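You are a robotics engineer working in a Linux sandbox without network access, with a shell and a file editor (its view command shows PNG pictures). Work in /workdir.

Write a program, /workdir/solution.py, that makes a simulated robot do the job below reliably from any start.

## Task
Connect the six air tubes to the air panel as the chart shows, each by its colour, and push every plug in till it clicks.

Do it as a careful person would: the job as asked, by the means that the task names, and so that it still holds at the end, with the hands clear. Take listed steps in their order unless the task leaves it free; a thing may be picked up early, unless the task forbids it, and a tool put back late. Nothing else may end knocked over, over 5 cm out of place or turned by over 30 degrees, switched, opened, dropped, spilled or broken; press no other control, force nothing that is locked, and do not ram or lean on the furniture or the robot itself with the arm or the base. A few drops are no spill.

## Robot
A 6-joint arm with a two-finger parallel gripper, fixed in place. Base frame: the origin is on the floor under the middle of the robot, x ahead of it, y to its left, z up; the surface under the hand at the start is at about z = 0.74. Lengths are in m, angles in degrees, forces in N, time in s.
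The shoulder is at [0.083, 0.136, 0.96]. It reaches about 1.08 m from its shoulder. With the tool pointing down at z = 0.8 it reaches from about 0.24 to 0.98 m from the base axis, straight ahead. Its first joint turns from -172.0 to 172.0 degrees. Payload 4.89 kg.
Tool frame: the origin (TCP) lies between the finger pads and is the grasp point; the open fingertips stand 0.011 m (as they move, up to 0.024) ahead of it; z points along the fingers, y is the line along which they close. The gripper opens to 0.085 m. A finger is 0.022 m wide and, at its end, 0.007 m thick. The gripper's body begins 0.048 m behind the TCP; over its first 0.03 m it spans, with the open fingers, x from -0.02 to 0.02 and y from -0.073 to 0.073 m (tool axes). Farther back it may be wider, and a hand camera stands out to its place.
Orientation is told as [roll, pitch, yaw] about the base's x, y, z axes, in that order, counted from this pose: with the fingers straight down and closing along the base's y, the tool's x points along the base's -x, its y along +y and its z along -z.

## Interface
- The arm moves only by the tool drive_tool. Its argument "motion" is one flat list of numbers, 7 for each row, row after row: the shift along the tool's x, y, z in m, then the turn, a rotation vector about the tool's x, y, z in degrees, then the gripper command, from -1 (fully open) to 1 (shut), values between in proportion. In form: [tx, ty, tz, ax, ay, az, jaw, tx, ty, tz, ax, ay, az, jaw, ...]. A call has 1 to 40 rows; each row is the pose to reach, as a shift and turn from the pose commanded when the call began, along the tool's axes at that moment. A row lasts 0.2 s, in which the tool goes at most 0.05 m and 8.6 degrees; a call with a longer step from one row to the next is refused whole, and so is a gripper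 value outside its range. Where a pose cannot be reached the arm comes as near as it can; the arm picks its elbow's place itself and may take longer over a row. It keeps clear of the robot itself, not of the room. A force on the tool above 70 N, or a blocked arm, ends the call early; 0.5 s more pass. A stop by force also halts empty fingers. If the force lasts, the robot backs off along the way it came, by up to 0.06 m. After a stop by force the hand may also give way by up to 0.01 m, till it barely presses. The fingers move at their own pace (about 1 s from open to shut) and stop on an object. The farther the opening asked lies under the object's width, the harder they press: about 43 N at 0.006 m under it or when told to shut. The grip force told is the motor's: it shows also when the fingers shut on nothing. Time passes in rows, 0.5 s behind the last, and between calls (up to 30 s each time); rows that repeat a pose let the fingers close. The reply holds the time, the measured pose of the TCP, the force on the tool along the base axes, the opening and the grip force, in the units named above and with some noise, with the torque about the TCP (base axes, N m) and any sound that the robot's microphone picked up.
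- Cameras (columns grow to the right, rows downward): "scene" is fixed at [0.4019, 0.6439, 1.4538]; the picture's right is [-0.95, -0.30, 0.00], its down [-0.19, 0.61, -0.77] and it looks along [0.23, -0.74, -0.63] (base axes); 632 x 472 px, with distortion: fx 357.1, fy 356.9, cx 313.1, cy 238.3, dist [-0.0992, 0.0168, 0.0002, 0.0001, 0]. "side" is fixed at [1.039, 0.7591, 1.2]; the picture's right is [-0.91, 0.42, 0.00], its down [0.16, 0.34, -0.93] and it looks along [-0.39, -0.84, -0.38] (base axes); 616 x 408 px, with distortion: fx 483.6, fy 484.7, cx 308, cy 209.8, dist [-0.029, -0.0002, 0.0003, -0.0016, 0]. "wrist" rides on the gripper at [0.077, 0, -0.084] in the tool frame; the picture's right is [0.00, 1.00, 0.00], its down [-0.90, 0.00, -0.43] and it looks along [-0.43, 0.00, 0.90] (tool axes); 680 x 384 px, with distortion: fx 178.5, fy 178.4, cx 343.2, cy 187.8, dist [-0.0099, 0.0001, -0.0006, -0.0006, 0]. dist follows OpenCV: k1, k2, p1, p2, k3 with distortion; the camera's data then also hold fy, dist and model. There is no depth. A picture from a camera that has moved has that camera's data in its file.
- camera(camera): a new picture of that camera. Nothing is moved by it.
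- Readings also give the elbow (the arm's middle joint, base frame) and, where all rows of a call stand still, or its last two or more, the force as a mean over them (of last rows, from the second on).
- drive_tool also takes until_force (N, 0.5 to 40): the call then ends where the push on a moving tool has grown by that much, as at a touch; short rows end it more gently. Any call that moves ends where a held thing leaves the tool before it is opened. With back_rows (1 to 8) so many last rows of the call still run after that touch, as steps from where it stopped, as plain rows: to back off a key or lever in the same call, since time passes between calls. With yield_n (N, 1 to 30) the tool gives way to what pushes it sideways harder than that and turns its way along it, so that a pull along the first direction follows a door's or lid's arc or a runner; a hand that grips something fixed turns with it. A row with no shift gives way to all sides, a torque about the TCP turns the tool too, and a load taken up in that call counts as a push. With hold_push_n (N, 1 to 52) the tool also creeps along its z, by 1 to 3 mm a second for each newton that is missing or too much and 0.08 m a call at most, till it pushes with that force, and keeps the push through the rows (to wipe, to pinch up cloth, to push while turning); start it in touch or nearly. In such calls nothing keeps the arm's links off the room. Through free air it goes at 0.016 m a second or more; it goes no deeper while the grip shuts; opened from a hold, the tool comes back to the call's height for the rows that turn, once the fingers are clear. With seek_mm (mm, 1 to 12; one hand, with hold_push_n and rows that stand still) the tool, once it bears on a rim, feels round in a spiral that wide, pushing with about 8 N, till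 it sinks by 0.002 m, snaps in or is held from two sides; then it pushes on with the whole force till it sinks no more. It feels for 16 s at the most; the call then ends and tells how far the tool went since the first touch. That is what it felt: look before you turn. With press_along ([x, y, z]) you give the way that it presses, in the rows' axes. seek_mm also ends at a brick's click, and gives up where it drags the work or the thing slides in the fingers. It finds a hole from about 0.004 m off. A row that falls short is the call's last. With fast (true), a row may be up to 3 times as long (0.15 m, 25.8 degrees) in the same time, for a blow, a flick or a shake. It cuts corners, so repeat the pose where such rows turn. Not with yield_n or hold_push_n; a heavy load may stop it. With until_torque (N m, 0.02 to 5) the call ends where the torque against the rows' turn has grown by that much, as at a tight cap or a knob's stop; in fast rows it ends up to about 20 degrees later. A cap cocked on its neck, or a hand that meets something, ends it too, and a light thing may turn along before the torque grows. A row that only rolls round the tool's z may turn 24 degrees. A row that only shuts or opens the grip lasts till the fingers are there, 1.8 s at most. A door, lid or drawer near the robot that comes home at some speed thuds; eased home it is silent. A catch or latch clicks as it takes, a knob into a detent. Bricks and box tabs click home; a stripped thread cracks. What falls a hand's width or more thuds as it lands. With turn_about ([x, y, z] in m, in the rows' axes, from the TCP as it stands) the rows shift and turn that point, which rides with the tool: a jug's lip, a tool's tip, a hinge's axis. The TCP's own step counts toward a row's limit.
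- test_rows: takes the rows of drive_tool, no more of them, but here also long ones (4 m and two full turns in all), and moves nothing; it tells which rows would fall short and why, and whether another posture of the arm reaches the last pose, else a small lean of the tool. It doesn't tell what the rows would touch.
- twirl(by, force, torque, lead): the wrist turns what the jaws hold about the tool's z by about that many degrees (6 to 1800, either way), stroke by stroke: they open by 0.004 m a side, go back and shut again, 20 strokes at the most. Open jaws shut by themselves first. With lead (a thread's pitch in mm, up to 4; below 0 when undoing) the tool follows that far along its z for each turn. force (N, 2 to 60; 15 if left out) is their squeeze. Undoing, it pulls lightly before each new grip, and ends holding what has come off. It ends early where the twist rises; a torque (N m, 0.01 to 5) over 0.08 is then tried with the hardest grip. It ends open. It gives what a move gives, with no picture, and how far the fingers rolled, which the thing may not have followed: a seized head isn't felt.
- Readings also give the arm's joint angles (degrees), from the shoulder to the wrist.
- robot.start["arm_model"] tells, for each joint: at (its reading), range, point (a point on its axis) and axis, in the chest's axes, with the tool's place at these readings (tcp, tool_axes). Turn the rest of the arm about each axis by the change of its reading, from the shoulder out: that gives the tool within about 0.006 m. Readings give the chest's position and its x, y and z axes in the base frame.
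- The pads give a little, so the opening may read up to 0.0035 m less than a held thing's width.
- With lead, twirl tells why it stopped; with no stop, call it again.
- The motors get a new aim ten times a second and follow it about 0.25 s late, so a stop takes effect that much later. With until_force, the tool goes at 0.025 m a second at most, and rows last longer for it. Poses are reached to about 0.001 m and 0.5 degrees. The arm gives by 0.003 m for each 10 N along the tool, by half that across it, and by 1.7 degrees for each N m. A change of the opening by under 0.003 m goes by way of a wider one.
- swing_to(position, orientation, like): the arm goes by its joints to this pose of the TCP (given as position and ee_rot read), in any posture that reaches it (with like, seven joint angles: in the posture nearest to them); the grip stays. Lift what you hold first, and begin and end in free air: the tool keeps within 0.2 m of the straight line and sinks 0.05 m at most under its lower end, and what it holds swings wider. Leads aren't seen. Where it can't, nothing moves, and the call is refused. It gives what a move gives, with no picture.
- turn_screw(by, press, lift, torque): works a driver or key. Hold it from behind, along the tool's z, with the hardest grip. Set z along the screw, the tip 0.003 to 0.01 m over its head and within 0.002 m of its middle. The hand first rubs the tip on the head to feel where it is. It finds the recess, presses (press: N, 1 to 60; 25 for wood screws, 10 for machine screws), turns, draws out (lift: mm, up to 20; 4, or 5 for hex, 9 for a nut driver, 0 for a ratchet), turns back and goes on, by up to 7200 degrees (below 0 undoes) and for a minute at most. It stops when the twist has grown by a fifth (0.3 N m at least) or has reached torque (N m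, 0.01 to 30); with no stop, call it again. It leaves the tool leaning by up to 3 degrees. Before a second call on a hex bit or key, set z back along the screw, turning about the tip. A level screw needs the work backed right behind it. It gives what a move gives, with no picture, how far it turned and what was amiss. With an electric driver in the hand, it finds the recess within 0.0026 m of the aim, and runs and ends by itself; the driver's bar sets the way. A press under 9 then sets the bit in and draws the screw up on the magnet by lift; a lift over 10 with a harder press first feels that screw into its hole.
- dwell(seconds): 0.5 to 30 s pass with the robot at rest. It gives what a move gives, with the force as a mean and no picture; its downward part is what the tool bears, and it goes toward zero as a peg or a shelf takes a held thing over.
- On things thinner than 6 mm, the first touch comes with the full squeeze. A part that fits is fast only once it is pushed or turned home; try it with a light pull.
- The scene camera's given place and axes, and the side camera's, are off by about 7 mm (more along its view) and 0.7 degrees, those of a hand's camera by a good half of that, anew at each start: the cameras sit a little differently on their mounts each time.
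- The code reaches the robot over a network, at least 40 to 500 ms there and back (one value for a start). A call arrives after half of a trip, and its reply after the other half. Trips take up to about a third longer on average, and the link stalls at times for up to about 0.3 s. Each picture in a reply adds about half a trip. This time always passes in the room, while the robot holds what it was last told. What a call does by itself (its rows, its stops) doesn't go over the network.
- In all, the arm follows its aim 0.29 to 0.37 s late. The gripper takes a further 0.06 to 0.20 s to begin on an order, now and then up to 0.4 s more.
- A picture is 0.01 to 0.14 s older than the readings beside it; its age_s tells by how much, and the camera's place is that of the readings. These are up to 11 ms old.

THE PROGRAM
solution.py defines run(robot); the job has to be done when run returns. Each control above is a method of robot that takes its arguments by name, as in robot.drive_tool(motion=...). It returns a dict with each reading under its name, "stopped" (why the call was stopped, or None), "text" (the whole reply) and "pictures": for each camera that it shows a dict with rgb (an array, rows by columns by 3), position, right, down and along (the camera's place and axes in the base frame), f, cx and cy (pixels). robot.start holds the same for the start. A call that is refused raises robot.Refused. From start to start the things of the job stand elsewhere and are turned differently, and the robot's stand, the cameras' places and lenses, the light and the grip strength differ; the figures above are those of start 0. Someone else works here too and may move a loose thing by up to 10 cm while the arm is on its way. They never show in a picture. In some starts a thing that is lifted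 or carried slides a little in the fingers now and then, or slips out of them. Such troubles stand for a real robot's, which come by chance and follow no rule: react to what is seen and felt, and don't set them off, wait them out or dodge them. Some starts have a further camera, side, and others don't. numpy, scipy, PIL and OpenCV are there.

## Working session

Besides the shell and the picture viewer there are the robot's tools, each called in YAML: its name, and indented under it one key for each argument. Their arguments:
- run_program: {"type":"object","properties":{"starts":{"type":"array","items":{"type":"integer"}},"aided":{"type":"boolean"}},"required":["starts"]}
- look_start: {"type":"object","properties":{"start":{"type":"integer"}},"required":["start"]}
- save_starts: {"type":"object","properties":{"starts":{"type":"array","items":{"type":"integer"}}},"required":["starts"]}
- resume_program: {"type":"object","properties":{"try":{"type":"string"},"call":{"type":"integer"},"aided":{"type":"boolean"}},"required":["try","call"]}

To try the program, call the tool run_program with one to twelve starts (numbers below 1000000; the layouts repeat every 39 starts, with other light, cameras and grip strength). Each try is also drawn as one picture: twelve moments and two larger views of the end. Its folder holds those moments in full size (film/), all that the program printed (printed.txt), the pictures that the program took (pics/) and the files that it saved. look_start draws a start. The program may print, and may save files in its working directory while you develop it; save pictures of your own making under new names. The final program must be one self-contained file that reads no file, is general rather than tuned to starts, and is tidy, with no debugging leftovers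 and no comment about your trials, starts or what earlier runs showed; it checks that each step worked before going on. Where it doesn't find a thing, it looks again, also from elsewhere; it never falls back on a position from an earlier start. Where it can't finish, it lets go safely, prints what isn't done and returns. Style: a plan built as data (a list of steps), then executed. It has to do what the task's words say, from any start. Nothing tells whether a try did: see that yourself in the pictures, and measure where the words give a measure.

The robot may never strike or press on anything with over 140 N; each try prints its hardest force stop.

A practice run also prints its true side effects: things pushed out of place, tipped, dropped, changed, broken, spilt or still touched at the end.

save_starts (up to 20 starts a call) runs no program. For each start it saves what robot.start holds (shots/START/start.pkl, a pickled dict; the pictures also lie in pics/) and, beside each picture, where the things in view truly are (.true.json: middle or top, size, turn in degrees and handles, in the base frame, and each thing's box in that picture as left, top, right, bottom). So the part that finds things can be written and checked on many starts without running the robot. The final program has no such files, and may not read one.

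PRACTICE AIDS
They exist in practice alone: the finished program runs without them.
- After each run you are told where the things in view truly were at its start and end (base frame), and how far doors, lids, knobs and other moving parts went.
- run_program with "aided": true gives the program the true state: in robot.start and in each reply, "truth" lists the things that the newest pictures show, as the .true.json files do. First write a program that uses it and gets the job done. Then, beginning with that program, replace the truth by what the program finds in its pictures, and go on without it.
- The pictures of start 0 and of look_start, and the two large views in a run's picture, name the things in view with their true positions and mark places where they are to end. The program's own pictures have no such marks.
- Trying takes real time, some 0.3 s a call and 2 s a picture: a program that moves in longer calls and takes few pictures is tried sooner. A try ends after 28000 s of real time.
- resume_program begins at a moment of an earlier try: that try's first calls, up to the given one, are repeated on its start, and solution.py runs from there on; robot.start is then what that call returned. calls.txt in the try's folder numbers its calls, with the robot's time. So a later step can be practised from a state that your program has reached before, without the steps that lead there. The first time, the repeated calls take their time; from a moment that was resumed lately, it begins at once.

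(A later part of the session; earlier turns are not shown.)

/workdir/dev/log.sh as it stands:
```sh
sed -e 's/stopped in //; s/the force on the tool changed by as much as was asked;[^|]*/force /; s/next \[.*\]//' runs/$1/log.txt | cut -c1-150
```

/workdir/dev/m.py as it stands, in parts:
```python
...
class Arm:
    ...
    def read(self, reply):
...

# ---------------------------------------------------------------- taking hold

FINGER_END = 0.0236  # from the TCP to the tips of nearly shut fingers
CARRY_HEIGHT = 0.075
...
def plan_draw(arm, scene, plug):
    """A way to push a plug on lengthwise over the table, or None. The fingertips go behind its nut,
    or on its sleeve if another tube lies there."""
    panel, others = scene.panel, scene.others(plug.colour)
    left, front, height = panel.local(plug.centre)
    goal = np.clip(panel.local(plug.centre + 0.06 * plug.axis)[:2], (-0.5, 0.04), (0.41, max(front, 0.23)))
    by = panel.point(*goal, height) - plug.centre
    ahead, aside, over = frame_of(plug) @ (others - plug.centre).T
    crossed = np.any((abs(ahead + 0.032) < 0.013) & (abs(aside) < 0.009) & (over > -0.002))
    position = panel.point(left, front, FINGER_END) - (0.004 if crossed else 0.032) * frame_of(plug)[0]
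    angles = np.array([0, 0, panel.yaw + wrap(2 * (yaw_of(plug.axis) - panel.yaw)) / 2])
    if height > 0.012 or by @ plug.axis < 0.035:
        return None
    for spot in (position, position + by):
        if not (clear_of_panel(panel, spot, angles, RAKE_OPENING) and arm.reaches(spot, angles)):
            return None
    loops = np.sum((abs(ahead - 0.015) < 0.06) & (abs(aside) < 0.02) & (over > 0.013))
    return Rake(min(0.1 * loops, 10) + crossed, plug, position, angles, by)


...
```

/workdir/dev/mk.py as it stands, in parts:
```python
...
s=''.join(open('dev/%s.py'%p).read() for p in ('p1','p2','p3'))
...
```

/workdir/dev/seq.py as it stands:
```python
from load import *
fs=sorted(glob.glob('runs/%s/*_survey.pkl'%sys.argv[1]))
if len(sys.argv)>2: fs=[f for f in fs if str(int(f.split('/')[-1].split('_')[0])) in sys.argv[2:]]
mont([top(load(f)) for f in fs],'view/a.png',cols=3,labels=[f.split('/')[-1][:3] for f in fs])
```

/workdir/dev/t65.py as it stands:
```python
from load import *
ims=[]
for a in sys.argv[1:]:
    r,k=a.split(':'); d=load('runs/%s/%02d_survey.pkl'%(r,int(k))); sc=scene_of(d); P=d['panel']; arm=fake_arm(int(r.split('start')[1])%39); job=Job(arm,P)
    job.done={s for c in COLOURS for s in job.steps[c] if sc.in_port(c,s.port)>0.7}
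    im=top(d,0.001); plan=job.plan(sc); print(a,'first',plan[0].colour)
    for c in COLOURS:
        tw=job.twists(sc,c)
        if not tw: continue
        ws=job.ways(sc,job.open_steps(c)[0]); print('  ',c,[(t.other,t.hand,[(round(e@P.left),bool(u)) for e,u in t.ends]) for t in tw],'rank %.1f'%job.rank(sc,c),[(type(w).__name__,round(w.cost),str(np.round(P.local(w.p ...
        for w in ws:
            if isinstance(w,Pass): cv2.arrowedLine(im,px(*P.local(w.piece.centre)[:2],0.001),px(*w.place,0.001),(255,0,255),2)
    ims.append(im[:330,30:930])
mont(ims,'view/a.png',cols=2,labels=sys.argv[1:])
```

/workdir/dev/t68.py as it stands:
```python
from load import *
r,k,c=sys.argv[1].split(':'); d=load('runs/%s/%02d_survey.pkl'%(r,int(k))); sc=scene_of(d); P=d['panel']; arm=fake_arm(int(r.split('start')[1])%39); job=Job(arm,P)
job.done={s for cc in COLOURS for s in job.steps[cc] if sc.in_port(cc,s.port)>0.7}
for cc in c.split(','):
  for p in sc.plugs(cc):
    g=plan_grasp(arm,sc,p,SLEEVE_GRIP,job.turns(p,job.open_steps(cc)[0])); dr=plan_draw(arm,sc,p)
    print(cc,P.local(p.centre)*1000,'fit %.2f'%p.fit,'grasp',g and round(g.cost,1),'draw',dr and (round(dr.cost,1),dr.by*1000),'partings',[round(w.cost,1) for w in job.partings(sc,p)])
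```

View /workdir/view/a.png

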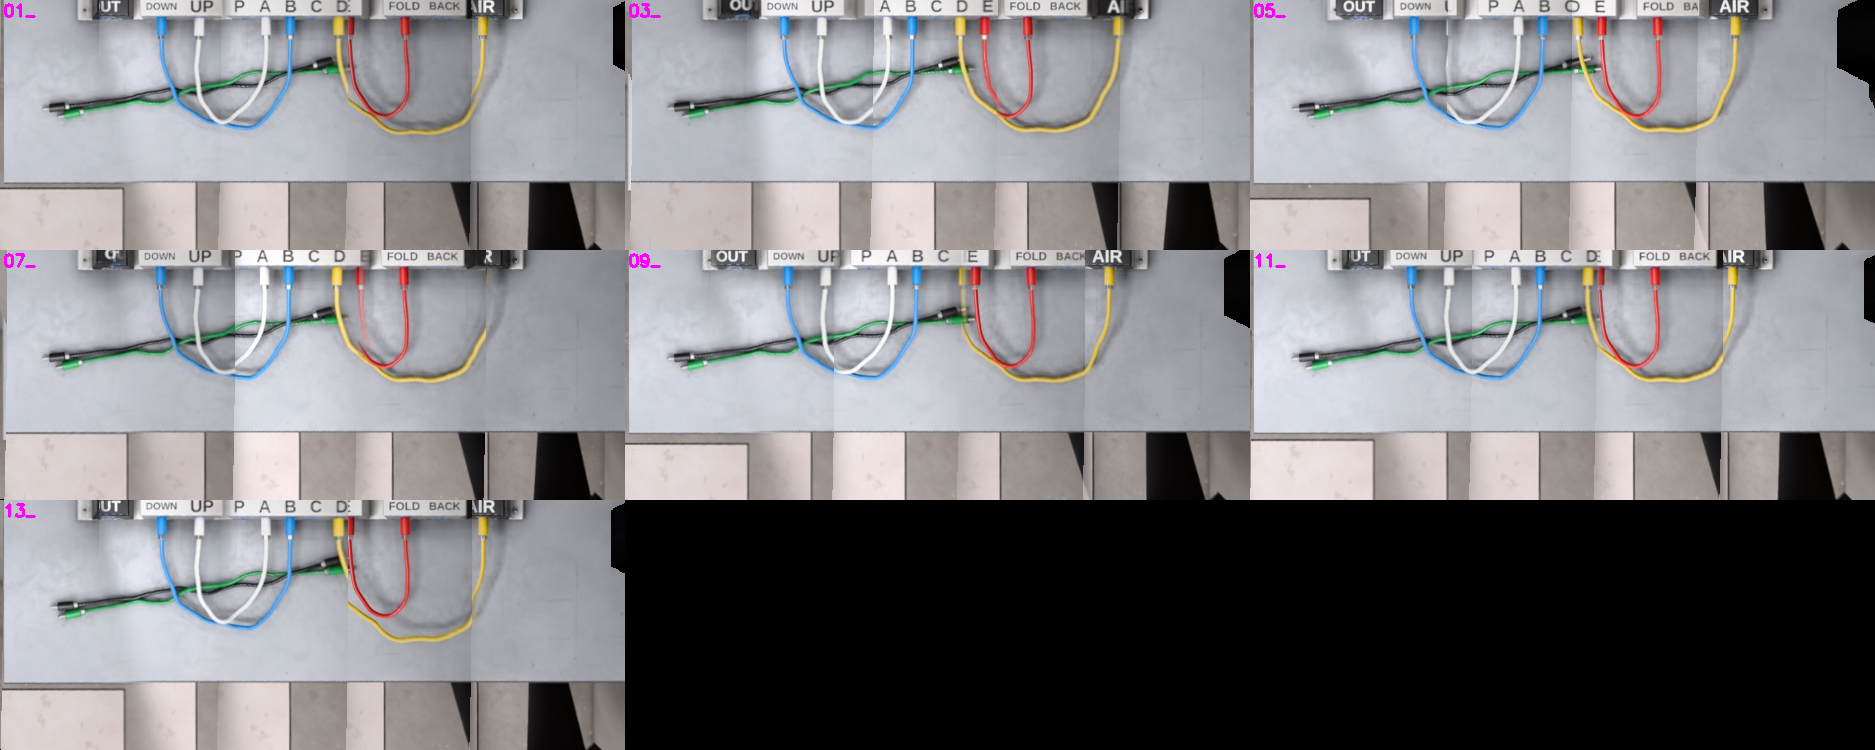

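```bash
cd /workdir; cp dev/p2.py dev/p2_spread.py; cp dev/p3.py dev/p3_spread.py; python3 - <<'E'
src=open('dev/final_056.py').read()
p1=open('dev/p1.py').read(); assert src.startswith(p1)
rest=src[len(p1):]
k=rest.index('\n\n# ---------------------------------------------------------------- taking hold')
open('dev/p2.py','w').write(rest[:k]); s=rest[k:]
a='(-0.5, 0.04), (0.41, max(front, 0.23)))'; assert s.count(a)==1
open('dev/p3.py','w').write(s.replace(a,'(-0.5, 0.04), (0.44, max(front, 0.23)))'))
E
sed -i 's/(round(e@P.left),bool(u)) for e,u in t.ends/round(e@P.left) for e in t.ends/' dev/t65.py
echo "dict(tries=6)" > dev/opt.txt; python3 dev/mk.py debug expT; diff dev/m.py dev/final_056.py; python3 dev/t68.py 056_start1391:21:green,black
```

```text
889c889
<     goal = np.clip(panel.local(plug.centre + 0.06 * plug.axis)[:2], (-0.5, 0.04), (0.44, max(front, 0.23)))
---
>     goal = np.clip(panel.local(plug.centre + 0.06 * plug.axis)[:2], (-0.5, 0.04), (0.41, max(front, 0.23)))
green [365.2 153.    6.9] fit 0.95 grasp 20.9 draw None partings []
green [-56.3  82.3   7. ] fit 0.79 grasp 19.5 draw (np.int64(11), array([-39.4, -45.2,   0. ])) partings [np.float64(18.0), np.float64(18.0)]
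green [265.6 132.9   5.7] fit 0.61 grasp 4.8 draw (np.float64(11.0), array([-30.4, -51.7,   0. ])) partings []
black [389.1 143.    5.9] fit 0.97 grasp 4.5 draw None partings []
black [-40.3  70.3   7.1] fit 0.88 grasp 10.0 draw (np.int64(11), array([-29.4, -52.1,   0. ])) partings [np.float64(18.0), np.float64(18.0)]
black [307.7 137.6   5.6] fit 0.71 grasp 3.7 draw (np.float64(1.0), array([-40.7, -44.1,   0. ])) partings []
```

resume_program:
  try: "056_start1391"
  call: 438

```text
start 1391: the program ran to its end; ended at 1248 s after 202 calls; force stops 0; side effects: none; picture: runs/058_start1391/film.png
truly, at the start (base frame, m): black air tube middle [0.748, -0.021, 0.749]; black plug middle [0.845, 0.177, 0.747], turned 158.0 degrees; black plug middle [0.649, -0.218, 0.749], turned -20.0 degrees; blue air tube middle [0.778, -0.101, 0.743]; blue plug middle [0.928, 0.056, 0.747], turned -45.0 degrees; blue plug middle [0.627, -0.258, 0.747], turned -48.0 degrees; white air tube middle [0.677, -0.161, 0.744]; white plug middle [0.786, -0.027, 0.747], turned 144.0 degrees; white plug middle [0.565, -0.293, 0.747], turned -44.0 degrees; red air tube middle [0.847, 0.012, 0.747]; red plug middle [0.917, 0.15, 0.747], turned 152.0 degrees; red plug middle [0.779, -0.127, 0.748], turned -51.0 degrees; green air tube middle [0.71, -0.088, 0.748]; green plug middle [0.825, 0.096, 0.747], turned -33.0 degrees; green plug middle [0.581, -0.259, 0.747], turned 137.0 degrees; yellow air tube middle [0.573, -0.061, 0.743]
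truly, at the end (base frame, m): black air tube middle [0.813, 0.056, 0.746]; black plug middle [0.948, 0.23, 0.748], turned -142.0 degrees; black plug middle [0.695, -0.13, 0.747], turned -36.0 degrees; blue air tube middle [0.772, 0.015, 0.765]; blue plug middle [0.921, 0.016, 0.776], turned 51.0 degrees; blue plug middle [0.776, -0.129, 0.776], turned -20.0 degrees; white air tube middle [0.781, 0.004, 0.771]; white plug middle [0.801, -0.104, 0.776], turned -136.0 degrees; white plug middle [0.882, -0.023, 0.776], turned -131.0 degrees; red air tube middle [0.61, -0.176, 0.773]; red plug middle [0.644, -0.26, 0.776], turned 48.0 degrees; red plug middle [0.702, -0.203, 0.776], turned 39.0 degrees; green air tube middle [0.801, 0.041, 0.746]; green plug middle [0.923, 0.221, 0.747], turned 147.0 degrees; green plug middle [0.674, -0.135, 0.747], turned -37.0 degrees; yellow air tube middle [0.557, -0.19, 0.762]
Not done: black to REGULATOR OUT, black to VALVE P, green to VALVE C, green to FLAP BACK. rounds 6 253 s
```

```bash
cd /workdir; cp dev/final_056.py solution.py; sh dev/log.sh 058_start1391; python3 dev/seq.py 058_start1391
```

```text
case 056_start1391 {'tries': 6}
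01 black REGULATOR OUT call 20  
   PASS [-40.5  70.4   6.8] to [-49.8 126.2] by -11 cost -10.6
     ! call 31 ['rake', '_fdrive'] row 16: force | heard None F [ 1.3 -1.4  2.9] [-52.5  82.3  44.5]
REGULATOR OUT: the way down to the black tube is barred
03 green VALVE C call 54  
   PASS [365.6 152.9   6.8] to [374.6  99.9] by -11 cost -6.0
VALVE C: other tubes crowd the green plug
05 green VALVE C call 85  
   PASS [365.4 152.7   7.1] to [374.2  99.8] by -11 cost 4.0
   pick plug [365.3 153.6   8. ] fit 0.97 turn 101 pitch -4.3 cost 20.1 rp [-14.   -4.3] open 22.0 [-5.   0.  21.4]
VALVE C: the fingers don't get round the green tube
07 black REGULATOR OUT call 119  
   PASS [-39.7  69.3   6.9] to [-49.2 125.5] by -11 cost 7.9
     ! call 130 ['rake', '_fdrive'] row 16: force | heard None F [ 0.4 -0.6  1.8] [-50.8  80.4  44.2]
REGULATOR OUT: the way down to the black tube is barred
09 green VALVE C call 153  
   PASS [365.4 153.1   6.7] to [374.6  99.9] by -11 cost 14.0
   pick plug [365.6 153.9   7.8] fit 0.96 turn 102 pitch -4.1 cost 21.9 rp [-14.   -4.1] open 22.0 [-5.   0.  21.5]
VALVE C: the fingers don't get round the green tube
11 black REGULATOR OUT call 187  
   PASS [-38.2  67.8   7.5] to [-48.1 125.7] by -12 cost 27.4
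     ! call 198 ['rake', '_fdrive'] row 16: force | heard None F [ 1.2 -1.2  2.7] [-52.5  77.9  44.7]
REGULATOR OUT: the way down to the black tube is barred
Not done: black to REGULATOR OUT, black to VALVE P, green to VALVE C, green to FLAP BACK.
```

```bash
cd /workdir; cmp solution.py dev/final_056.py && echo same; wc solution.py; python3 dev/lint.py solution.py
```

```text
same
 1519 10194 81527 solution.py
unused global run
```

run_program:
  starts: [1427,1428,1433,1437,1439,1440,1412,1425]

```text
start 1427: the program ran to its end; ended at 1195 s after 585 calls; force stops 0; side effects: none; picture: runs/059_start1427/film.png
truly, at the start (base frame, m): black air tube middle [0.722, 0.043, 0.749]; black plug middle [0.828, 0.238, 0.747], turned -28.0 degrees; black plug middle [0.605, -0.145, 0.747], turned 148.0 degrees; blue air tube middle [0.542, -0.139, 0.748]; blue plug middle [0.615, 0.066, 0.747], turned -17.0 degrees; blue plug middle [0.444, -0.332, 0.747], turned 150.0 degrees; white air tube middle [0.655, -0.122, 0.749]; white plug middle [0.798, -0.026, 0.747], turned 128.0 degrees; white plug middle [0.504, -0.203, 0.748], turned -99.0 degrees; red air tube middle [0.801, 0.042, 0.744]; red plug middle [0.913, 0.149, 0.747], turned -50.0 degrees; red plug middle [0.695, -0.071, 0.747], turned 142.0 degrees; green air tube middle [0.621, 0.041, 0.743]; green plug middle [0.768, 0.2, 0.747], turned -45.0 degrees; green plug middle [0.482, -0.127, 0.747], turned 144.0 degrees; yellow air tube middle [0.61, -0.08, 0.743]
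truly, at the end (base frame, m): black air tube middle [0.791, 0.109, 0.768]; black plug middle [0.94, 0.106, 0.776], turned -134.0 degrees; black plug middle [0.79, -0.044, 0.776], turned -135.0 degrees; blue air tube middle [0.74, 0.055, 0.769]; blue plug middle [0.741, -0.093, 0.775], turned -137.0 degrees; blue plug middle [0.885, 0.051, 0.776], turned -134.0 degrees; white air tube middle [0.744, 0.037, 0.768]; white plug middle [0.847, 0.012, 0.776], turned -134.0 degrees; white plug middle [0.765, -0.069, 0.775], turned -136.0 degrees; red air tube middle [0.576, -0.141, 0.771]; red plug middle [0.609, -0.225, 0.776], turned -143.0 degrees; red plug middle [0.667, -0.167, 0.776], turned 46.0 degrees; green air tube middle [0.573, -0.112, 0.766]; green plug middle [0.716, -0.118, 0.776], turned 175.0 degrees; green plug middle [0.571, -0.263, 0.776], turned -99.0 degrees; yellow air tube middle [0.521, -0.154, 0.768]
All twelve plugs clicked in.

start 1428: the program ran to its end; ended at 1359 s after 580 calls; force stops 0; side effects: none; picture: runs/059_start1428/film.png
truly, at the start (base frame, m): black air tube middle [0.665, -0.062, 0.743]; black plug middle [0.831, 0.085, 0.747], turned -54.0 degrees; black plug middle [0.5, -0.209, 0.747], turned 133.0 degrees; blue air tube middle [0.596, -0.28, 0.743]; blue plug middle [0.746, -0.123, 0.747], turned -45.0 degrees; blue plug middle [0.446, -0.438, 0.747], turned -45.0 degrees; white air tube middle [0.655, -0.309, 0.744]; white plug middle [0.793, -0.207, 0.747], turned 131.0 degrees; white plug middle [0.516, -0.412, 0.747], turned -67.0 degrees; red air tube middle [0.799, -0.229, 0.744]; red plug middle [0.908, -0.119, 0.747], turned 138.0 degrees; red plug middle [0.69, -0.339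, 0.747], turned -46.0 degrees; green air tube middle [0.816, -0.135, 0.743]; green plug middle [0.983, 0.005, 0.747], turned -56.0 degrees; green plug middle [0.65, -0.275, 0.747], turned 134.0 degrees; yellow air tube middle [0.553, -0.196, 0.743]
truly, at the end (base frame, m): black air tube middle [0.828, -0.067, 0.769]; black plug middle [0.976, -0.071, 0.776], turned 53.0 degrees; black plug middle [0.825, -0.221, 0.776], turned -117.0 degrees; blue air tube middle [0.771, -0.126, 0.773]; blue plug middle [0.776, -0.27, 0.777], turned 174.0 degrees; blue plug middle [0.921, -0.126, 0.776], turned 29.0 degrees; white air tube middle [0.782, -0.138, 0.767]; white plug middle [0.882, -0.164, 0.776], turned 44.0 degrees; white plug middle [0.8, -0.246, 0.776], turned 45.0 degrees; red air tube middle [0.611, -0.317, 0.771]; red plug middle [0.645, -0.401, 0.776], turned 47.0 degrees; red plug middle [0.702, -0.344, 0.776], turned 44.0 degrees; green air tube middle [0.608, -0.289, 0.766]; green plug middle [0.751, -0.295, 0.776], turned 46.0 degrees; green plug middle [0.606, -0.44, 0.776], turned 45.0 degrees; yellow air tube middle [0.557, -0.331, 0.762]
All twelve plugs clicked in.

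start 1433: the program ran to its end; ended at 1176 s after 565 calls; force stops 0; side effects: none; picture: runs/059_start1433/film.png
truly, at the start (base frame, m): black air tube middle [0.56, 0.024, 0.743]; black plug middle [0.714, 0.183, 0.747], turned -49.0 degrees; black plug middle [0.407, -0.135, 0.747], turned 137.0 degrees; blue air tube middle [0.539, -0.158, 0.743]; blue plug middle [0.695, -0.009, 0.747], turned 140.0 degrees; blue plug middle [0.362, -0.284, 0.747], turned -60.0 degrees; white air tube middle [0.51, -0.254, 0.744]; white plug middle [0.64, -0.14, 0.747], turned 136.0 degrees; white plug middle [0.38, -0.368, 0.747], turned -60.0 degrees; red air tube middle [0.69, -0.121, 0.744]; red plug middle [0.797, -0.009, 0.747], turned 138.0 degrees; red plug middle [0.581, -0.231, 0.747], turned -45.0 degrees; green air tube middle [0.7, 0.014, 0.743]; green plug middle [0.878, 0.14, 0.747], turned -62.0 degrees; green plug middle [0.523, -0.111, 0.747], turned 131.0 degrees; yellow air tube middle [0.559, -0.042, 0.743]
truly, at the end (base frame, m): black air tube middle [0.721, 0.038, 0.767]; black plug middle [0.869, 0.035, 0.776], turned 49.0 degrees; black plug middle [0.719, -0.115, 0.776], turned -131.0 degrees; blue air tube middle [0.664, -0.02, 0.771]; blue plug middle [0.67, -0.164, 0.776], turned -147.0 degrees; blue plug middle [0.815, -0.02, 0.776], turned 25.0 degrees; white air tube middle [0.676, -0.032, 0.767]; white plug middle [0.775, -0.057, 0.776], turned 43.0 degrees; white plug middle [0.694, -0.14, 0.776], turned 49.0 degrees; red air tube middle [0.505, -0.212, 0.771]; red plug middle [0.539, -0.295, 0.776], turned 48.0 degrees; red plug middle [0.596, -0.238, 0.776], turned 45.0 degrees; green air tube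 middle [0.501, -0.183, 0.766]; green plug middle [0.5, -0.334, 0.776], turned 53.0 degrees; green plug middle [0.645, -0.189, 0.776], turned 32.0 degrees; yellow air tube middle [0.451, -0.225, 0.768]
All twelve plugs clicked in.

start 1437: the program ran to its end; ended at 1828 s after 783 calls; force stops 0; side effects: none; picture: runs/059_start1437/film.png
truly, at the start (base frame, m): black air tube middle [0.632, 0.169, 0.743]; black plug middle [0.793, 0.321, 0.747], turned -52.0 degrees; black plug middle [0.472, 0.017, 0.747], turned 135.0 degrees; blue air tube middle [0.534, -0.133, 0.744]; blue plug middle [0.648, 0.053, 0.747], turned -32.0 degrees; blue plug middle [0.416, -0.316, 0.747], turned 148.0 degrees; white air tube middle [0.682, -0.082, 0.744]; white plug middle [0.801, 0.043, 0.747], turned -43.0 degrees; white plug middle [0.562, -0.206, 0.747], turned 136.0 degrees; red air tube middle [0.743, 0.116, 0.755]; red plug middle [0.876, 0.195, 0.747], turned -60.0 degrees; red plug middle [0.61, 0.038, 0.748], turned 78.0 degrees; green air tube middle [0.676, 0.099, 0.743]; green plug middle [0.832, 0.251, 0.747], turned -24.0 degrees; green plug middle [0.522, -0.055, 0.747], turned 131.0 degrees; yellow air tube middle [0.456, -0.05, 0.743]
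truly, at the end (base frame, m): black air tube middle [0.758, 0.145, 0.766]; black plug middle [0.755, -0.009, 0.776], turned 43.0 degrees; black plug middle [0.905, 0.141, 0.776], turned 47.0 degrees; blue air tube middle [0.701, 0.087, 0.762]; blue plug middle [0.705, -0.058, 0.776], turned 44.0 degrees; blue plug middle [0.85, 0.087, 0.776], turned -164.0 degrees; white air tube middle [0.708, 0.072, 0.774]; white plug middle [0.811, 0.048, 0.776], turned -136.0 degrees; white plug middle [0.73, -0.034, 0.776], turned -135.0 degrees; red air tube middle [0.548, -0.097, 0.778]; red plug middle [0.631, -0.132, 0.776], turned -134.0 degrees; red plug middle [0.574, -0.189, 0.776], turned -135.0 degrees; green air tube middle [0.537, -0.077, 0.765]; green plug middle [0.68, -0.083, 0.776], turned 50.0 degrees; green plug middle [0.536, -0.228, 0.776], turned 43.0 degrees; yellow air tube middle [0.486, -0.119, 0.766]
FLAP FOLD: other tubes crowd the red plug
All twelve plugs clicked in.

start 1439: the program ran to its end; ended at 1324 s after 586 calls; force stops 0; side effects: none; picture: runs/059_start1439/film.png
truly, at the start (base frame, m): black air tube middle [0.692, 0.019, 0.743]; black plug middle [0.848, 0.176, 0.747], turned -47.0 degrees; black plug middle [0.54, -0.141, 0.747], turned 136.0 degrees; blue air tube middle [0.677, -0.125, 0.747]; blue plug middle [0.772, 0.07, 0.747], turned 153.0 degrees; blue plug middle [0.598, -0.328, 0.747], turned -20.0 degrees; white air tube middle [0.76, -0.161, 0.744]; white plug middle [0.889, -0.047, 0.747], turned 135.0 degrees; white plug middle [0.631, -0.276, 0.747], turned -54.0 degrees; red air tube middle [0.818, -0.015, 0.744]; red plug middle [0.948, 0.069, 0.747], turned 122.0 degrees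; red plug middle [0.696, -0.109, 0.747], turned -47.0 degrees; green air tube middle [0.83, 0.027, 0.747]; green plug middle [0.965, 0.198, 0.747], turned -47.0 degrees; green plug middle [0.689, -0.139, 0.747], turned 142.0 degrees; yellow air tube middle [0.627, -0.203, 0.743]
truly, at the end (base frame, m): black air tube middle [0.863, 0.039, 0.771]; black plug middle [1.011, 0.035, 0.776], turned 47.0 degrees; black plug middle [0.861, -0.115, 0.776], turned 39.0 degrees; blue air tube middle [0.807, -0.019, 0.765]; blue plug middle [0.811, -0.164, 0.776], turned 45.0 degrees; blue plug middle [0.956, -0.02, 0.776], turned 45.0 degrees; white air tube middle [0.816, -0.032, 0.77]; white plug middle [0.836, -0.14, 0.776], turned 46.0 degrees; white plug middle [0.917, -0.058, 0.776], turned 41.0 degrees; red air tube middle [0.647, -0.212, 0.772]; red plug middle [0.737, -0.238, 0.776], turned -146.0 degrees; red plug middle [0.68, -0.296, 0.776], turned 35.0 degrees; green air tube middle [0.635, -0.191, 0.774]; green plug middle [0.787, -0.189, 0.776], turned -136.0 degrees; green plug middle [0.641, -0.334, 0.776], turned -146.0 degrees; yellow air tube middle [0.592, -0.225, 0.763]
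All twelve plugs clicked in.

start 1440: the program ran to its end; ended at 1324 s after 599 calls; force stops 0; side effects: none; picture: runs/059_start1440/film.png
truly, at the start (base frame, m): black air tube middle [0.546, 0.072, 0.743]; black plug middle [0.705, 0.227, 0.747], turned -54.0 degrees; black plug middle [0.388, -0.082, 0.747], turned 136.0 degrees; blue air tube middle [0.547, -0.071, 0.745]; blue plug middle [0.701, 0.083, 0.748], turned 158.0 degrees; blue plug middle [0.389, -0.22, 0.747], turned -49.0 degrees; white air tube middle [0.622, -0.086, 0.744]; white plug middle [0.735, 0.044, 0.747], turned 143.0 degrees; white plug middle [0.509, -0.217, 0.747], turned -47.0 degrees; red air tube middle [0.737, 0.002, 0.744]; red plug middle [0.844, 0.114, 0.747], turned 139.0 degrees; red plug middle [0.629, -0.109, 0.747], turned -45.0 degrees; green air tube middle [0.706, 0.072, 0.744]; green plug middle [0.902, 0.168, 0.747], turned 118.0 degrees; green plug middle [0.509, -0.018, 0.753], turned -38.0 degrees; yellow air tube middle [0.549, 0.022, 0.743]
truly, at the end (base frame, m): black air tube middle [0.721, 0.109, 0.767]; black plug middle [0.87, 0.106, 0.776], turned 57.0 degrees; black plug middle [0.719, -0.044, 0.776], turned 44.0 degrees; blue air tube middle [0.664, 0.051, 0.771]; blue plug middle [0.67, -0.093, 0.776], turned 106.0 degrees; blue plug middle [0.815, 0.051, 0.776], turned 37.0 degrees; white air tube middle [0.675, 0.038, 0.766]; white plug middle [0.694, -0.069, 0.776], turned -128.0 degrees; white plug middle [0.776, 0.012, 0.776], turned -139.0 degrees; red air tube middle [0.504, -0.141, 0.771]; red plug middle [0.539, -0.225, 0.776], turned 46.0 degrees; red plug middle [0.596, -0.168, 0.776], turned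 45.0 degrees; green air tube middle [0.502, -0.113, 0.763]; green plug middle [0.645, -0.118, 0.776], turned 39.0 degrees; green plug middle [0.5, -0.263, 0.776], turned 47.0 degrees; yellow air tube middle [0.45, -0.155, 0.766]
FLAP FOLD: the fingers don't get round the red tube
All twelve plugs clicked in.

start 1412: the program ran to its end; ended at 1400 s after 610 calls; force stops 0; side effects: none; picture: runs/059_start1412/film.png
truly, at the start (base frame, m): black air tube middle [0.664, 0.14, 0.745]; black plug middle [0.806, 0.31, 0.747], turned 140.0 degrees; black plug middle [0.525, -0.032, 0.748], turned -62.0 degrees; blue air tube middle [0.652, -0.065, 0.743]; blue plug middle [0.826, 0.065, 0.747], turned -53.0 degrees; blue plug middle [0.477, -0.195, 0.747], turned -53.0 degrees; white air tube middle [0.657, -0.128, 0.744]; white plug middle [0.781, -0.008, 0.747], turned 133.0 degrees; white plug middle [0.541, -0.256, 0.747], turned -41.0 degrees; red air tube middle [0.759, -0.023, 0.748]; red plug middle [0.884, 0.068, 0.747], turned 126.0 degrees; red plug middle [0.641, -0.123, 0.747], turned -50.0 degrees; green air tube middle [0.781, 0.087, 0.743]; green plug middle [0.959, 0.213, 0.747], turned -59.0 degrees; green plug middle [0.607, -0.044, 0.747], turned 131.0 degrees; yellow air tube middle [0.529, -0.009, 0.743]
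truly, at the end (base frame, m): black air tube middle [0.792, 0.11, 0.769]; black plug middle [0.94, 0.106, 0.776], turned 47.0 degrees; black plug middle [0.79, -0.044, 0.776], turned -135.0 degrees; blue air tube middle [0.735, 0.051, 0.773]; blue plug middle [0.741, -0.094, 0.777], turned 173.0 degrees; blue plug middle [0.885, 0.051, 0.776], turned -41.0 degrees; white air tube middle [0.746, 0.038, 0.768]; white plug middle [0.847, 0.013, 0.776], turned 44.0 degrees; white plug middle [0.765, -0.069, 0.776], turned 45.0 degrees; red air tube middle [0.577, -0.14, 0.77]; red plug middle [0.667, -0.167, 0.776], turned -131.0 degrees; red plug middle [0.61, -0.225, 0.776], turned -136.0 degrees; green air tube middle [0.572, -0.113, 0.768]; green plug middle [0.571, -0.263, 0.776], turned 44.0 degrees; green plug middle [0.716, -0.118, 0.776], turned 42.0 degrees; yellow air tube middle [0.521, -0.153, 0.763]
VALVE P: the fingers, 0 mm apart, don't hold the black tube
All twelve plugs clicked in.

start 1425: the program ran to its end; ended at 1421 s after 684 calls; force stops 0; side effects: none; picture: runs/059_start1425/film.png
truly, at the start (base frame, m): black air tube middle [0.684, 0.064, 0.743]; black plug middle [0.855, 0.204, 0.747], turned -56.0 degrees; black plug middle [0.513, -0.077, 0.747], turned 130.0 degrees; blue air tube middle [0.617, -0.132, 0.754]; blue plug middle [0.808, -0.032, 0.751], turned 112.0 degrees; blue plug middle [0.453, -0.271, 0.747], turned -44.0 degrees; white air tube middle [0.594, -0.265, 0.744]; white plug middle [0.72, -0.148, 0.747], turned 137.0 degrees; white plug middle [0.468, -0.383, 0.747], turned -54.0 degrees; red air tube middle [0.741, -0.075, 0.744]; red plug middle [0.861, 0.022, 0.747], turned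 129.0 degrees; red plug middle [0.622, -0.174, 0.747], turned -50.0 degrees; green air tube middle [0.749, -0.009, 0.743]; green plug middle [0.93, 0.112, 0.747], turned -66.0 degrees; green plug middle [0.568, -0.13, 0.747], turned 127.0 degrees; yellow air tube middle [0.662, -0.101, 0.751]
truly, at the end (base frame, m): black air tube middle [0.793, 0.038, 0.766]; black plug middle [0.79, -0.115, 0.776], turned 48.0 degrees; black plug middle [0.94, 0.035, 0.776], turned 43.0 degrees; blue air tube middle [0.737, -0.019, 0.776]; blue plug middle [0.741, -0.164, 0.776], turned -136.0 degrees; blue plug middle [0.885, -0.02, 0.776], turned -134.0 degrees; white air tube middle [0.745, -0.032, 0.766]; white plug middle [0.765, -0.14, 0.776], turned 42.0 degrees; white plug middle [0.847, -0.058, 0.776], turned 44.0 degrees; red air tube middle [0.576, -0.211, 0.77]; red plug middle [0.61, -0.295, 0.776], turned 50.0 degrees; red plug middle [0.667, -0.238, 0.776], turned 45.0 degrees; green air tube middle [0.572, -0.183, 0.769]; green plug middle [0.716, -0.189, 0.776], turned -136.0 degrees; green plug middle [0.571, -0.334, 0.776], turned -129.0 degrees; yellow air tube middle [0.527, -0.221, 0.768]
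VALVE P: other tubes crowd the black plug
VALVE P: the black plug isn't there to be taken
All twelve plugs clicked in.
```

run_program:
  starts: [1431,1432,1434,1435,1436,1438,1442,1441]

```text
start 1431: the program ran to its end; ended at 1281 s after 584 calls; force stops 0; side effects: none; picture: runs/060_start1431/film.png
truly, at the start (base frame, m): black air tube middle [0.796, 0.002, 0.743]; black plug middle [0.973, 0.135, 0.747], turned -59.0 degrees; black plug middle [0.62, -0.132, 0.747], turned 128.0 degrees; blue air tube middle [0.741, -0.177, 0.743]; blue plug middle [0.886, -0.014, 0.747], turned -42.0 degrees; blue plug middle [0.599, -0.342, 0.747], turned -42.0 degrees; white air tube middle [0.771, -0.223, 0.744]; white plug middle [0.894, -0.102, 0.747], turned 136.0 degrees; white plug middle [0.648, -0.343, 0.747], turned -47.0 degrees; red air tube middle [0.943, -0.082, 0.744]; red plug middle [1.051, 0.029, 0.747], turned 138.0 degrees; red plug middle [0.834, -0.192, 0.747], turned -46.0 degrees; green air tube middle [0.901, -0.03, 0.743]; green plug middle [1.041, 0.136, 0.747], turned -43.0 degrees; green plug middle [0.772, -0.206, 0.747], turned 147.0 degrees; yellow air tube middle [0.587, -0.226, 0.743]
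truly, at the end (base frame, m): black air tube middle [0.898, 0.003, 0.768]; black plug middle [1.046, 0.0, 0.776], turned 47.0 degrees; black plug middle [0.896, -0.15, 0.776], turned 41.0 degrees; blue air tube middle [0.842, -0.055, 0.772]; blue plug middle [0.847, -0.2, 0.776], turned -144.0 degrees; blue plug middle [0.991, -0.055, 0.776], turned -128.0 degrees; white air tube middle [0.852, -0.067, 0.767]; white plug middle [0.871, -0.175, 0.776], turned 47.0 degrees; white plug middle [0.953, -0.093, 0.776], turned 38.0 degrees; red air tube middle [0.683, -0.247, 0.77]; red plug middle [0.773, -0.273, 0.776], turned 40.0 degrees; red plug middle [0.715, -0.331, 0.776], turned 47.0 degrees; green air tube middle [0.679, -0.218, 0.767]; green plug middle [0.822, -0.225, 0.776], turned 44.0 degrees; green plug middle [0.677, -0.369, 0.776], turned 122.0 degrees; yellow air tube middle [0.628, -0.26, 0.763]
All twelve plugs clicked in.

start 1432: the program ran to its end; ended at 1434 s after 660 calls; force stops 0; side effects: none; picture: runs/060_start1432/film.png
truly, at the start (base frame, m): black air tube middle [0.575, -0.005, 0.746]; black plug middle [0.736, 0.147, 0.747], turned 137.0 degrees; black plug middle [0.403, -0.143, 0.747], turned -55.0 degrees; blue air tube middle [0.698, -0.12, 0.743]; blue plug middle [0.872, 0.009, 0.747], turned 132.0 degrees; blue plug middle [0.511, -0.232, 0.747], turned -62.0 degrees; white air tube middle [0.686, -0.193, 0.744]; white plug middle [0.81, -0.073, 0.747], turned 134.0 degrees; white plug middle [0.563, -0.315, 0.747], turned -46.0 degrees; red air tube middle [0.819, -0.048, 0.746]; red plug middle [0.937, 0.052, 0.747], turned 132.0 degrees; red plug middle [0.7, -0.148, 0.747], turned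 -52.0 degrees; green air tube middle [0.63, -0.145, 0.746]; green plug middle [0.739, 0.043, 0.747], turned -30.0 degrees; green plug middle [0.517, -0.331, 0.747], turned 149.0 degrees; yellow air tube middle [0.638, 0.038, 0.743]
truly, at the end (base frame, m): black air tube middle [0.827, 0.072, 0.772]; black plug middle [0.825, -0.08, 0.777], turned -138.0 degrees; black plug middle [0.975, 0.07, 0.776], turned -132.0 degrees; blue air tube middle [0.771, 0.015, 0.765]; blue plug middle [0.776, -0.129, 0.776], turned -155.0 degrees; blue plug middle [0.921, 0.016, 0.776], turned 66.0 degrees; white air tube middle [0.782, 0.003, 0.768]; white plug middle [0.882, -0.023, 0.776], turned 43.0 degrees; white plug middle [0.8, -0.104, 0.776], turned 46.0 degrees; red air tube middle [0.613, -0.174, 0.771]; red plug middle [0.645, -0.26, 0.776], turned 47.0 degrees; red plug middle [0.702, -0.203, 0.776], turned 43.0 degrees; green air tube middle [0.601, -0.156, 0.774]; green plug middle [0.751, -0.154, 0.776], turned 39.0 degrees; green plug middle [0.606, -0.299, 0.776], turned 46.0 degrees; yellow air tube middle [0.557, -0.19, 0.764]
All twelve plugs clicked in.

start 1434: the program ran to its end; ended at 1291 s after 622 calls; force stops 0; side effects: none; picture: runs/060_start1434/film.png
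truly, at the start (base frame, m): black air tube middle [0.628, -0.017, 0.743]; black plug middle [0.784, 0.14, 0.747], turned -50.0 degrees; black plug middle [0.473, -0.175, 0.747], turned 136.0 degrees; blue air tube middle [0.615, -0.215, 0.743]; blue plug middle [0.755, -0.048, 0.747], turned -41.0 degrees; blue plug middle [0.475, -0.381, 0.747], turned -42.0 degrees; white air tube middle [0.702, -0.179, 0.744]; white plug middle [0.837, -0.072, 0.747], turned 132.0 degrees; white plug middle [0.567, -0.286, 0.747], turned -61.0 degrees; red air tube middle [0.864, -0.075, 0.744]; red plug middle [0.97, 0.038, 0.747], turned 139.0 degrees; red plug middle [0.757, -0.188, 0.747], turned -45.0 degrees; green air tube middle [0.731, -0.024, 0.743]; green plug middle [0.872, 0.142, 0.747], turned -47.0 degrees; green plug middle [0.591, -0.19, 0.747], turned 144.0 degrees; yellow air tube middle [0.569, -0.152, 0.743]
truly, at the end (base frame, m): black air tube middle [0.828, 0.003, 0.766]; black plug middle [0.976, 0.0, 0.776], turned -140.0 degrees; black plug middle [0.825, -0.15, 0.776], turned -131.0 degrees; blue air tube middle [0.77, -0.055, 0.77]; blue plug middle [0.776, -0.2, 0.777], turned -177.0 degrees; blue plug middle [0.921, -0.055, 0.776], turned -26.0 degrees; white air tube middle [0.781, -0.067, 0.771]; white plug middle [0.801, -0.175, 0.776], turned 162.0 degrees; white plug middle [0.882, -0.093, 0.776], turned -88.0 degrees; red air tube middle [0.611, -0.246, 0.771]; red plug middle [0.645, -0.33, 0.776], turned 45.0 degrees; red plug middle [0.702, -0.273, 0.776], turned 44.0 degrees; green air tube middle [0.607, -0.219, 0.768]; green plug middle [0.751, -0.225, 0.776], turned -131.0 degrees; green plug middle [0.606, -0.369, 0.776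], turned -130.0 degrees; yellow air tube middle [0.557, -0.26, 0.763]
All twelve plugs clicked in.

start 1435: the program ran to its end; ended at 1379 s after 589 calls; force stops 0; side effects: none; picture: runs/060_start1435/film.png
truly, at the start (base frame, m): black air tube middle [0.523, -0.003, 0.743]; black plug middle [0.686, 0.147, 0.747], turned -53.0 degrees; black plug middle [0.36, -0.153, 0.747], turned 134.0 degrees; blue air tube middle [0.538, -0.15, 0.745]; blue plug middle [0.666, 0.025, 0.748], turned -57.0 degrees; blue plug middle [0.393, -0.31, 0.747], turned 142.0 degrees; white air tube middle [0.641, -0.106, 0.744]; white plug middle [0.77, 0.009, 0.747], turned 135.0 degrees; white plug middle [0.512, -0.22, 0.747], turned -54.0 degrees; red air tube middle [0.765, 0.035, 0.744]; red plug middle [0.877, 0.143, 0.747], turned 136.0 degrees; red plug middle [0.652, -0.071, 0.747], turned -48.0 degrees; green air tube middle [0.697, -0.102, 0.743]; green plug middle [0.843, 0.059, 0.747], turned -50.0 degrees; green plug middle [0.55, -0.263, 0.747], turned 143.0 degrees; yellow air tube middle [0.598, -0.062, 0.749]
truly, at the end (base frame, m): black air tube middle [0.757, 0.074, 0.767]; black plug middle [0.905, 0.071, 0.776], turned 154.0 degrees; black plug middle [0.755, -0.079, 0.776], turned -129.0 degrees; blue air tube middle [0.705, 0.02, 0.775]; blue plug middle [0.705, -0.129, 0.776], turned -132.0 degrees; blue plug middle [0.85, 0.016, 0.776], turned -136.0 degrees; white air tube middle [0.71, 0.004, 0.771]; white plug middle [0.73, -0.104, 0.776], turned -144.0 degrees; white plug middle [0.811, -0.023, 0.776], turned -125.0 degrees; red air tube middle [0.539, -0.177, 0.772]; red plug middle [0.574, -0.26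, 0.776], turned -162.0 degrees; red plug middle [0.631, -0.203, 0.776], turned 32.0 degrees; green air tube middle [0.537, -0.149, 0.763]; green plug middle [0.536, -0.299, 0.776], turned 44.0 degrees; green plug middle [0.681, -0.154, 0.776], turned 46.0 degrees; yellow air tube middle [0.486, -0.189, 0.766]
VALVE C: other tubes crowd the green plug
All twelve plugs clicked in.

start 1436: the program ran to its end; ended at 1660 s after 747 calls; force stops 0; side effects: none; picture: runs/060_start1436/film.png
truly, at the start (base frame, m): black air tube middle [0.517, -0.061, 0.743]; black plug middle [0.68, 0.09, 0.747], turned -52.0 degrees; black plug middle [0.355, -0.211, 0.747], turned 134.0 degrees; blue air tube middle [0.474, -0.309, 0.743]; blue plug middle [0.617, -0.144, 0.747], turned -42.0 degrees; blue plug middle [0.332, -0.474, 0.747], turned -43.0 degrees; white air tube middle [0.629, -0.216, 0.744]; white plug middle [0.75, -0.093, 0.747], turned 138.0 degrees; white plug middle [0.503, -0.334, 0.747], turned -47.0 degrees; red air tube middle [0.705, -0.159, 0.744]; red plug middle [0.815, -0.049, 0.747], turned 137.0 degrees; red plug middle [0.596, -0.269, 0.747], turned -46.0 degrees; green air tube middle [0.717, -0.107, 0.744]; green plug middle [0.879, 0.038, 0.747], turned -54.0 degrees; green plug middle [0.555, -0.253, 0.747], turned 135.0 degrees; yellow air tube middle [0.54, -0.173, 0.743]
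truly, at the end (base frame, m): black air tube middle [0.722, -0.032, 0.766]; black plug middle [0.869, -0.035, 0.776], turned 66.0 degrees; black plug middle [0.719, -0.186, 0.776], turned -133.0 degrees; blue air tube middle [0.665, -0.09, 0.77]; blue plug middle [0.67, -0.235, 0.777], turned -170.0 degrees; blue plug middle [0.815, -0.09, 0.776], turned 29.0 degrees; white air tube middle [0.676, -0.103, 0.771]; white plug middle [0.776, -0.129, 0.776], turned 51.0 degrees; white plug middle [0.695, -0.21, 0.776], turned 39.0 degrees; red air tube middle [0.506, -0.281, 0.77]; red plug middle [0.539, -0.366, 0.776], turned 44.0 degrees; red plug middle [0.596, -0.309, 0.776], turned 44.0 degrees; green air tube middle [0.503, -0.254, 0.762]; green plug middle [0.645, -0.26, 0.776], turned 44.0 degrees; green plug middle [0.5, -0.405, 0.776], turned -132.0 degrees; yellow air tube middle [0.451, -0.295, 0.766]
VALVE E: the fingers, 0 mm apart, don't hold the red tube
VALVE E: the fingers don't get round the red tube
VALVE A: other tubes crowd the white plug
All twelve plugs clicked in.

start 1438: the program ran to its end; ended at 1177 s after 550 calls; force stops 0; side effects: none; picture: runs/060_start1438/film.png
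truly, at the start (base frame, m): black air tube middle [0.784, 0.016, 0.743]; black plug middle [0.955, 0.156, 0.747], turned 167.0 degrees; black plug middle [0.615, -0.127, 0.747], turned 132.0 degrees; blue air tube middle [0.683, -0.233, 0.743]; blue plug middle [0.823, -0.067, 0.747], turned -42.0 degrees; blue plug middle [0.543, -0.4, 0.747], turned -42.0 degrees; white air tube middle [0.744, -0.223, 0.744]; white plug middle [0.872, -0.108, 0.747], turned -167.0 degrees; white plug middle [0.616, -0.339, 0.747], turned 136.0 degrees; red air tube middle [0.869, -0.121, 0.744]; red plug middle [0.968, -0.002, 0.747], turned 144.0 degrees; red plug middle [0.769, -0.24, 0.747], turned -43.0 degrees; green air tube middle [0.808, -0.062, 0.743]; green plug middle [0.979, 0.072, 0.747], turned -54.0 degrees; green plug middle [0.636, -0.195, 0.747], turned 130.0 degrees; yellow air tube middle [0.616, -0.193, 0.743]
truly, at the end (base frame, m): black air tube middle [0.899, 0.004, 0.769]; black plug middle [1.046, 0.0, 0.776], turned 46.0 degrees; black plug middle [0.896, -0.15, 0.776], turned -130.0 degrees; blue air tube middle [0.841, -0.055, 0.773]; blue plug middle [0.847, -0.2, 0.776], turned -144.0 degrees; blue plug middle [0.991, -0.055, 0.776], turned -126.0 degrees; white air tube middle [0.852, -0.067, 0.767]; white plug middle [0.871, -0.175, 0.776], turned -167.0 degrees; white plug middle [0.953, -0.093, 0.776], turned -118.0 degrees; red air tube middle [0.683, -0.246, 0.77]; red plug middle [0.716, -0.331, 0.776], turned -105.0 degrees; red plug middle [0.772, -0.273, 0.776], turned -137.0 degrees; green air tube middle [0.679, -0.219, 0.764]; green plug middle [0.677, -0.37, 0.776], turned 46.0 degrees; green plug middle [0.822, -0.225,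 0.776], turned 42.0 degrees; yellow air tube middle [0.628, -0.26, 0.766]
All twelve plugs clicked in.

start 1442: the program ran to its end; ended at 1327 s after 613 calls; force stops 0; side effects: none; picture: runs/060_start1442/film.png
truly, at the start (base frame, m): black air tube middle [0.532, 0.083, 0.743]; black plug middle [0.686, 0.242, 0.747], turned -49.0 degrees; black plug middle [0.379, -0.077, 0.747], turned 137.0 degrees; blue air tube middle [0.608, -0.081, 0.76]; blue plug middle [0.8, 0.013, 0.8], turned -55.0 degrees; blue plug middle [0.408, -0.163, 0.747], turned 111.0 degrees; white air tube middle [0.559, -0.142, 0.744]; white plug middle [0.696, -0.039, 0.747], turned 129.0 degrees; white plug middle [0.421, -0.247, 0.747], turned -56.0 degrees; red air tube middle [0.689, -0.108, 0.784]; red plug middle [0.606, 0.017, 0.75], turned 4.0 degrees; red plug middle [0.773, -0.236, 0.787], turned -129.0 degrees; green air tube middle [0.669, -0.033, 0.744]; green plug middle [0.838, 0.104, 0.747], turned 134.0 degrees; green plug middle [0.489, -0.155, 0.747], turned -58.0 degrees; yellow air tube middle [0.528, 0.015, 0.743]
truly, at the end (base frame, m): black air tube middle [0.721, 0.109, 0.767]; black plug middle [0.869, 0.106, 0.776], turned 40.0 degrees; black plug middle [0.719, -0.044, 0.776], turned 46.0 degrees; blue air tube middle [0.667, 0.051, 0.762]; blue plug middle [0.67, -0.093, 0.775], turned -132.0 degrees; blue plug middle [0.815, 0.051, 0.776], turned -135.0 degrees; white air tube middle [0.676, 0.038, 0.766]; white plug middle [0.776, 0.012, 0.776], turned 44.0 degrees; white plug middle [0.694, -0.069, 0.776], turned 77.0 degrees; red air tube middle [0.506, -0.14, 0.772]; red plug middle [0.538, -0.224,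 0.776], turned -135.0 degrees; red plug middle [0.596, -0.167, 0.776], turned -139.0 degrees; green air tube middle [0.502, -0.113, 0.765]; green plug middle [0.5, -0.263, 0.776], turned 44.0 degrees; green plug middle [0.645, -0.118, 0.776], turned 45.0 degrees; yellow air tube middle [0.45, -0.154, 0.767]
VALVE C: other tubes crowd the green plug
All twelve plugs clicked in.

start 1441: the program ran to its end; ended at 1455 s after 721 calls; force stops 0; side effects: none; picture: runs/060_start1441/film.png
truly, at the start (base frame, m): black air tube middle [0.751, -0.03, 0.743]; black plug middle [0.914, 0.119, 0.747], turned -48.0 degrees; black plug middle [0.59, -0.182, 0.747], turned 134.0 degrees; blue air tube middle [0.7, -0.253, 0.743]; blue plug middle [0.87, -0.118, 0.747], turned -52.0 degrees; blue plug middle [0.531, -0.39, 0.747], turned -51.0 degrees; white air tube middle [0.624, -0.321, 0.748]; white plug middle [0.776, -0.24, 0.747], turned -65.0 degrees; white plug middle [0.474, -0.407, 0.747], turned 123.0 degrees; red air tube middle [0.705, -0.226, 0.748]; red plug middle [0.797, -0.101, 0.747], turned 144.0 degrees; red plug middle [0.62, -0.356, 0.747], turned -34.0 degrees; green air tube middle [0.661, -0.141, 0.749]; green plug middle [0.84, -0.017, 0.747], turned -64.0 degrees; green plug middle [0.489, -0.273, 0.747], turned 128.0 degrees; yellow air tube middle [0.673, -0.129, 0.745]
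truly, at the end (base frame, m): black air tube middle [0.828, -0.068, 0.774]; black plug middle [0.825, -0.221, 0.777], turned -142.0 degrees; black plug middle [0.976, -0.071, 0.776], turned -135.0 degrees; blue air tube middle [0.772, -0.126, 0.766]; blue plug middle [0.921, -0.126, 0.776], turned 44.0 degrees; blue plug middle [0.776, -0.27, 0.776], turned 41.0 degrees; white air tube middle [0.777, -0.144, 0.771]; white plug middle [0.801, -0.246, 0.776], turned -135.0 degrees; white plug middle [0.882, -0.164, 0.776], turned -136.0 degrees; red air tube middle [0.612, -0.318, 0.77]; red plug middle [0.702, -0.344, 0.776], turned 53.0 degrees; red plug middle [0.645, -0.402, 0.776], turned 43.0 degrees; green air tube middle [0.608, -0.289, 0.768]; green plug middle [0.606, -0.44, 0.776], turned 51.0 degrees; green plug middle [0.751, -0.295, 0.776], turned -21.0 degrees; yellow air tube middle [0.558, -0.33, 0.759]
VALVE B: other tubes crowd the blue plug
All twelve plugs clicked in.
```

```bash
cd /workdir; ls runs | tail -18; ls runs/059_start1427 runs/059_start1427/film
```

```text
057_start1391
058_start1391
059_start1412
059_start1425
059_start1427
059_start1428
059_start1433
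059_start1437
059_start1439
059_start1440
060_start1431
060_start1432
060_start1434
060_start1435
060_start1436
060_start1438
060_start1441
060_start1442
runs/059_start1427:
calls.txt
film
film.png
pics
printed.txt
solution.py

runs/059_start1427/film:
00_0s.png
01_42s.png
02_70s.png
03_130s.png
04_198s.png
05_246s.png
06_374s.png
07_478s.png
08_674s.png
09_931s.png
10_1049s.png
11_1195s.png
```

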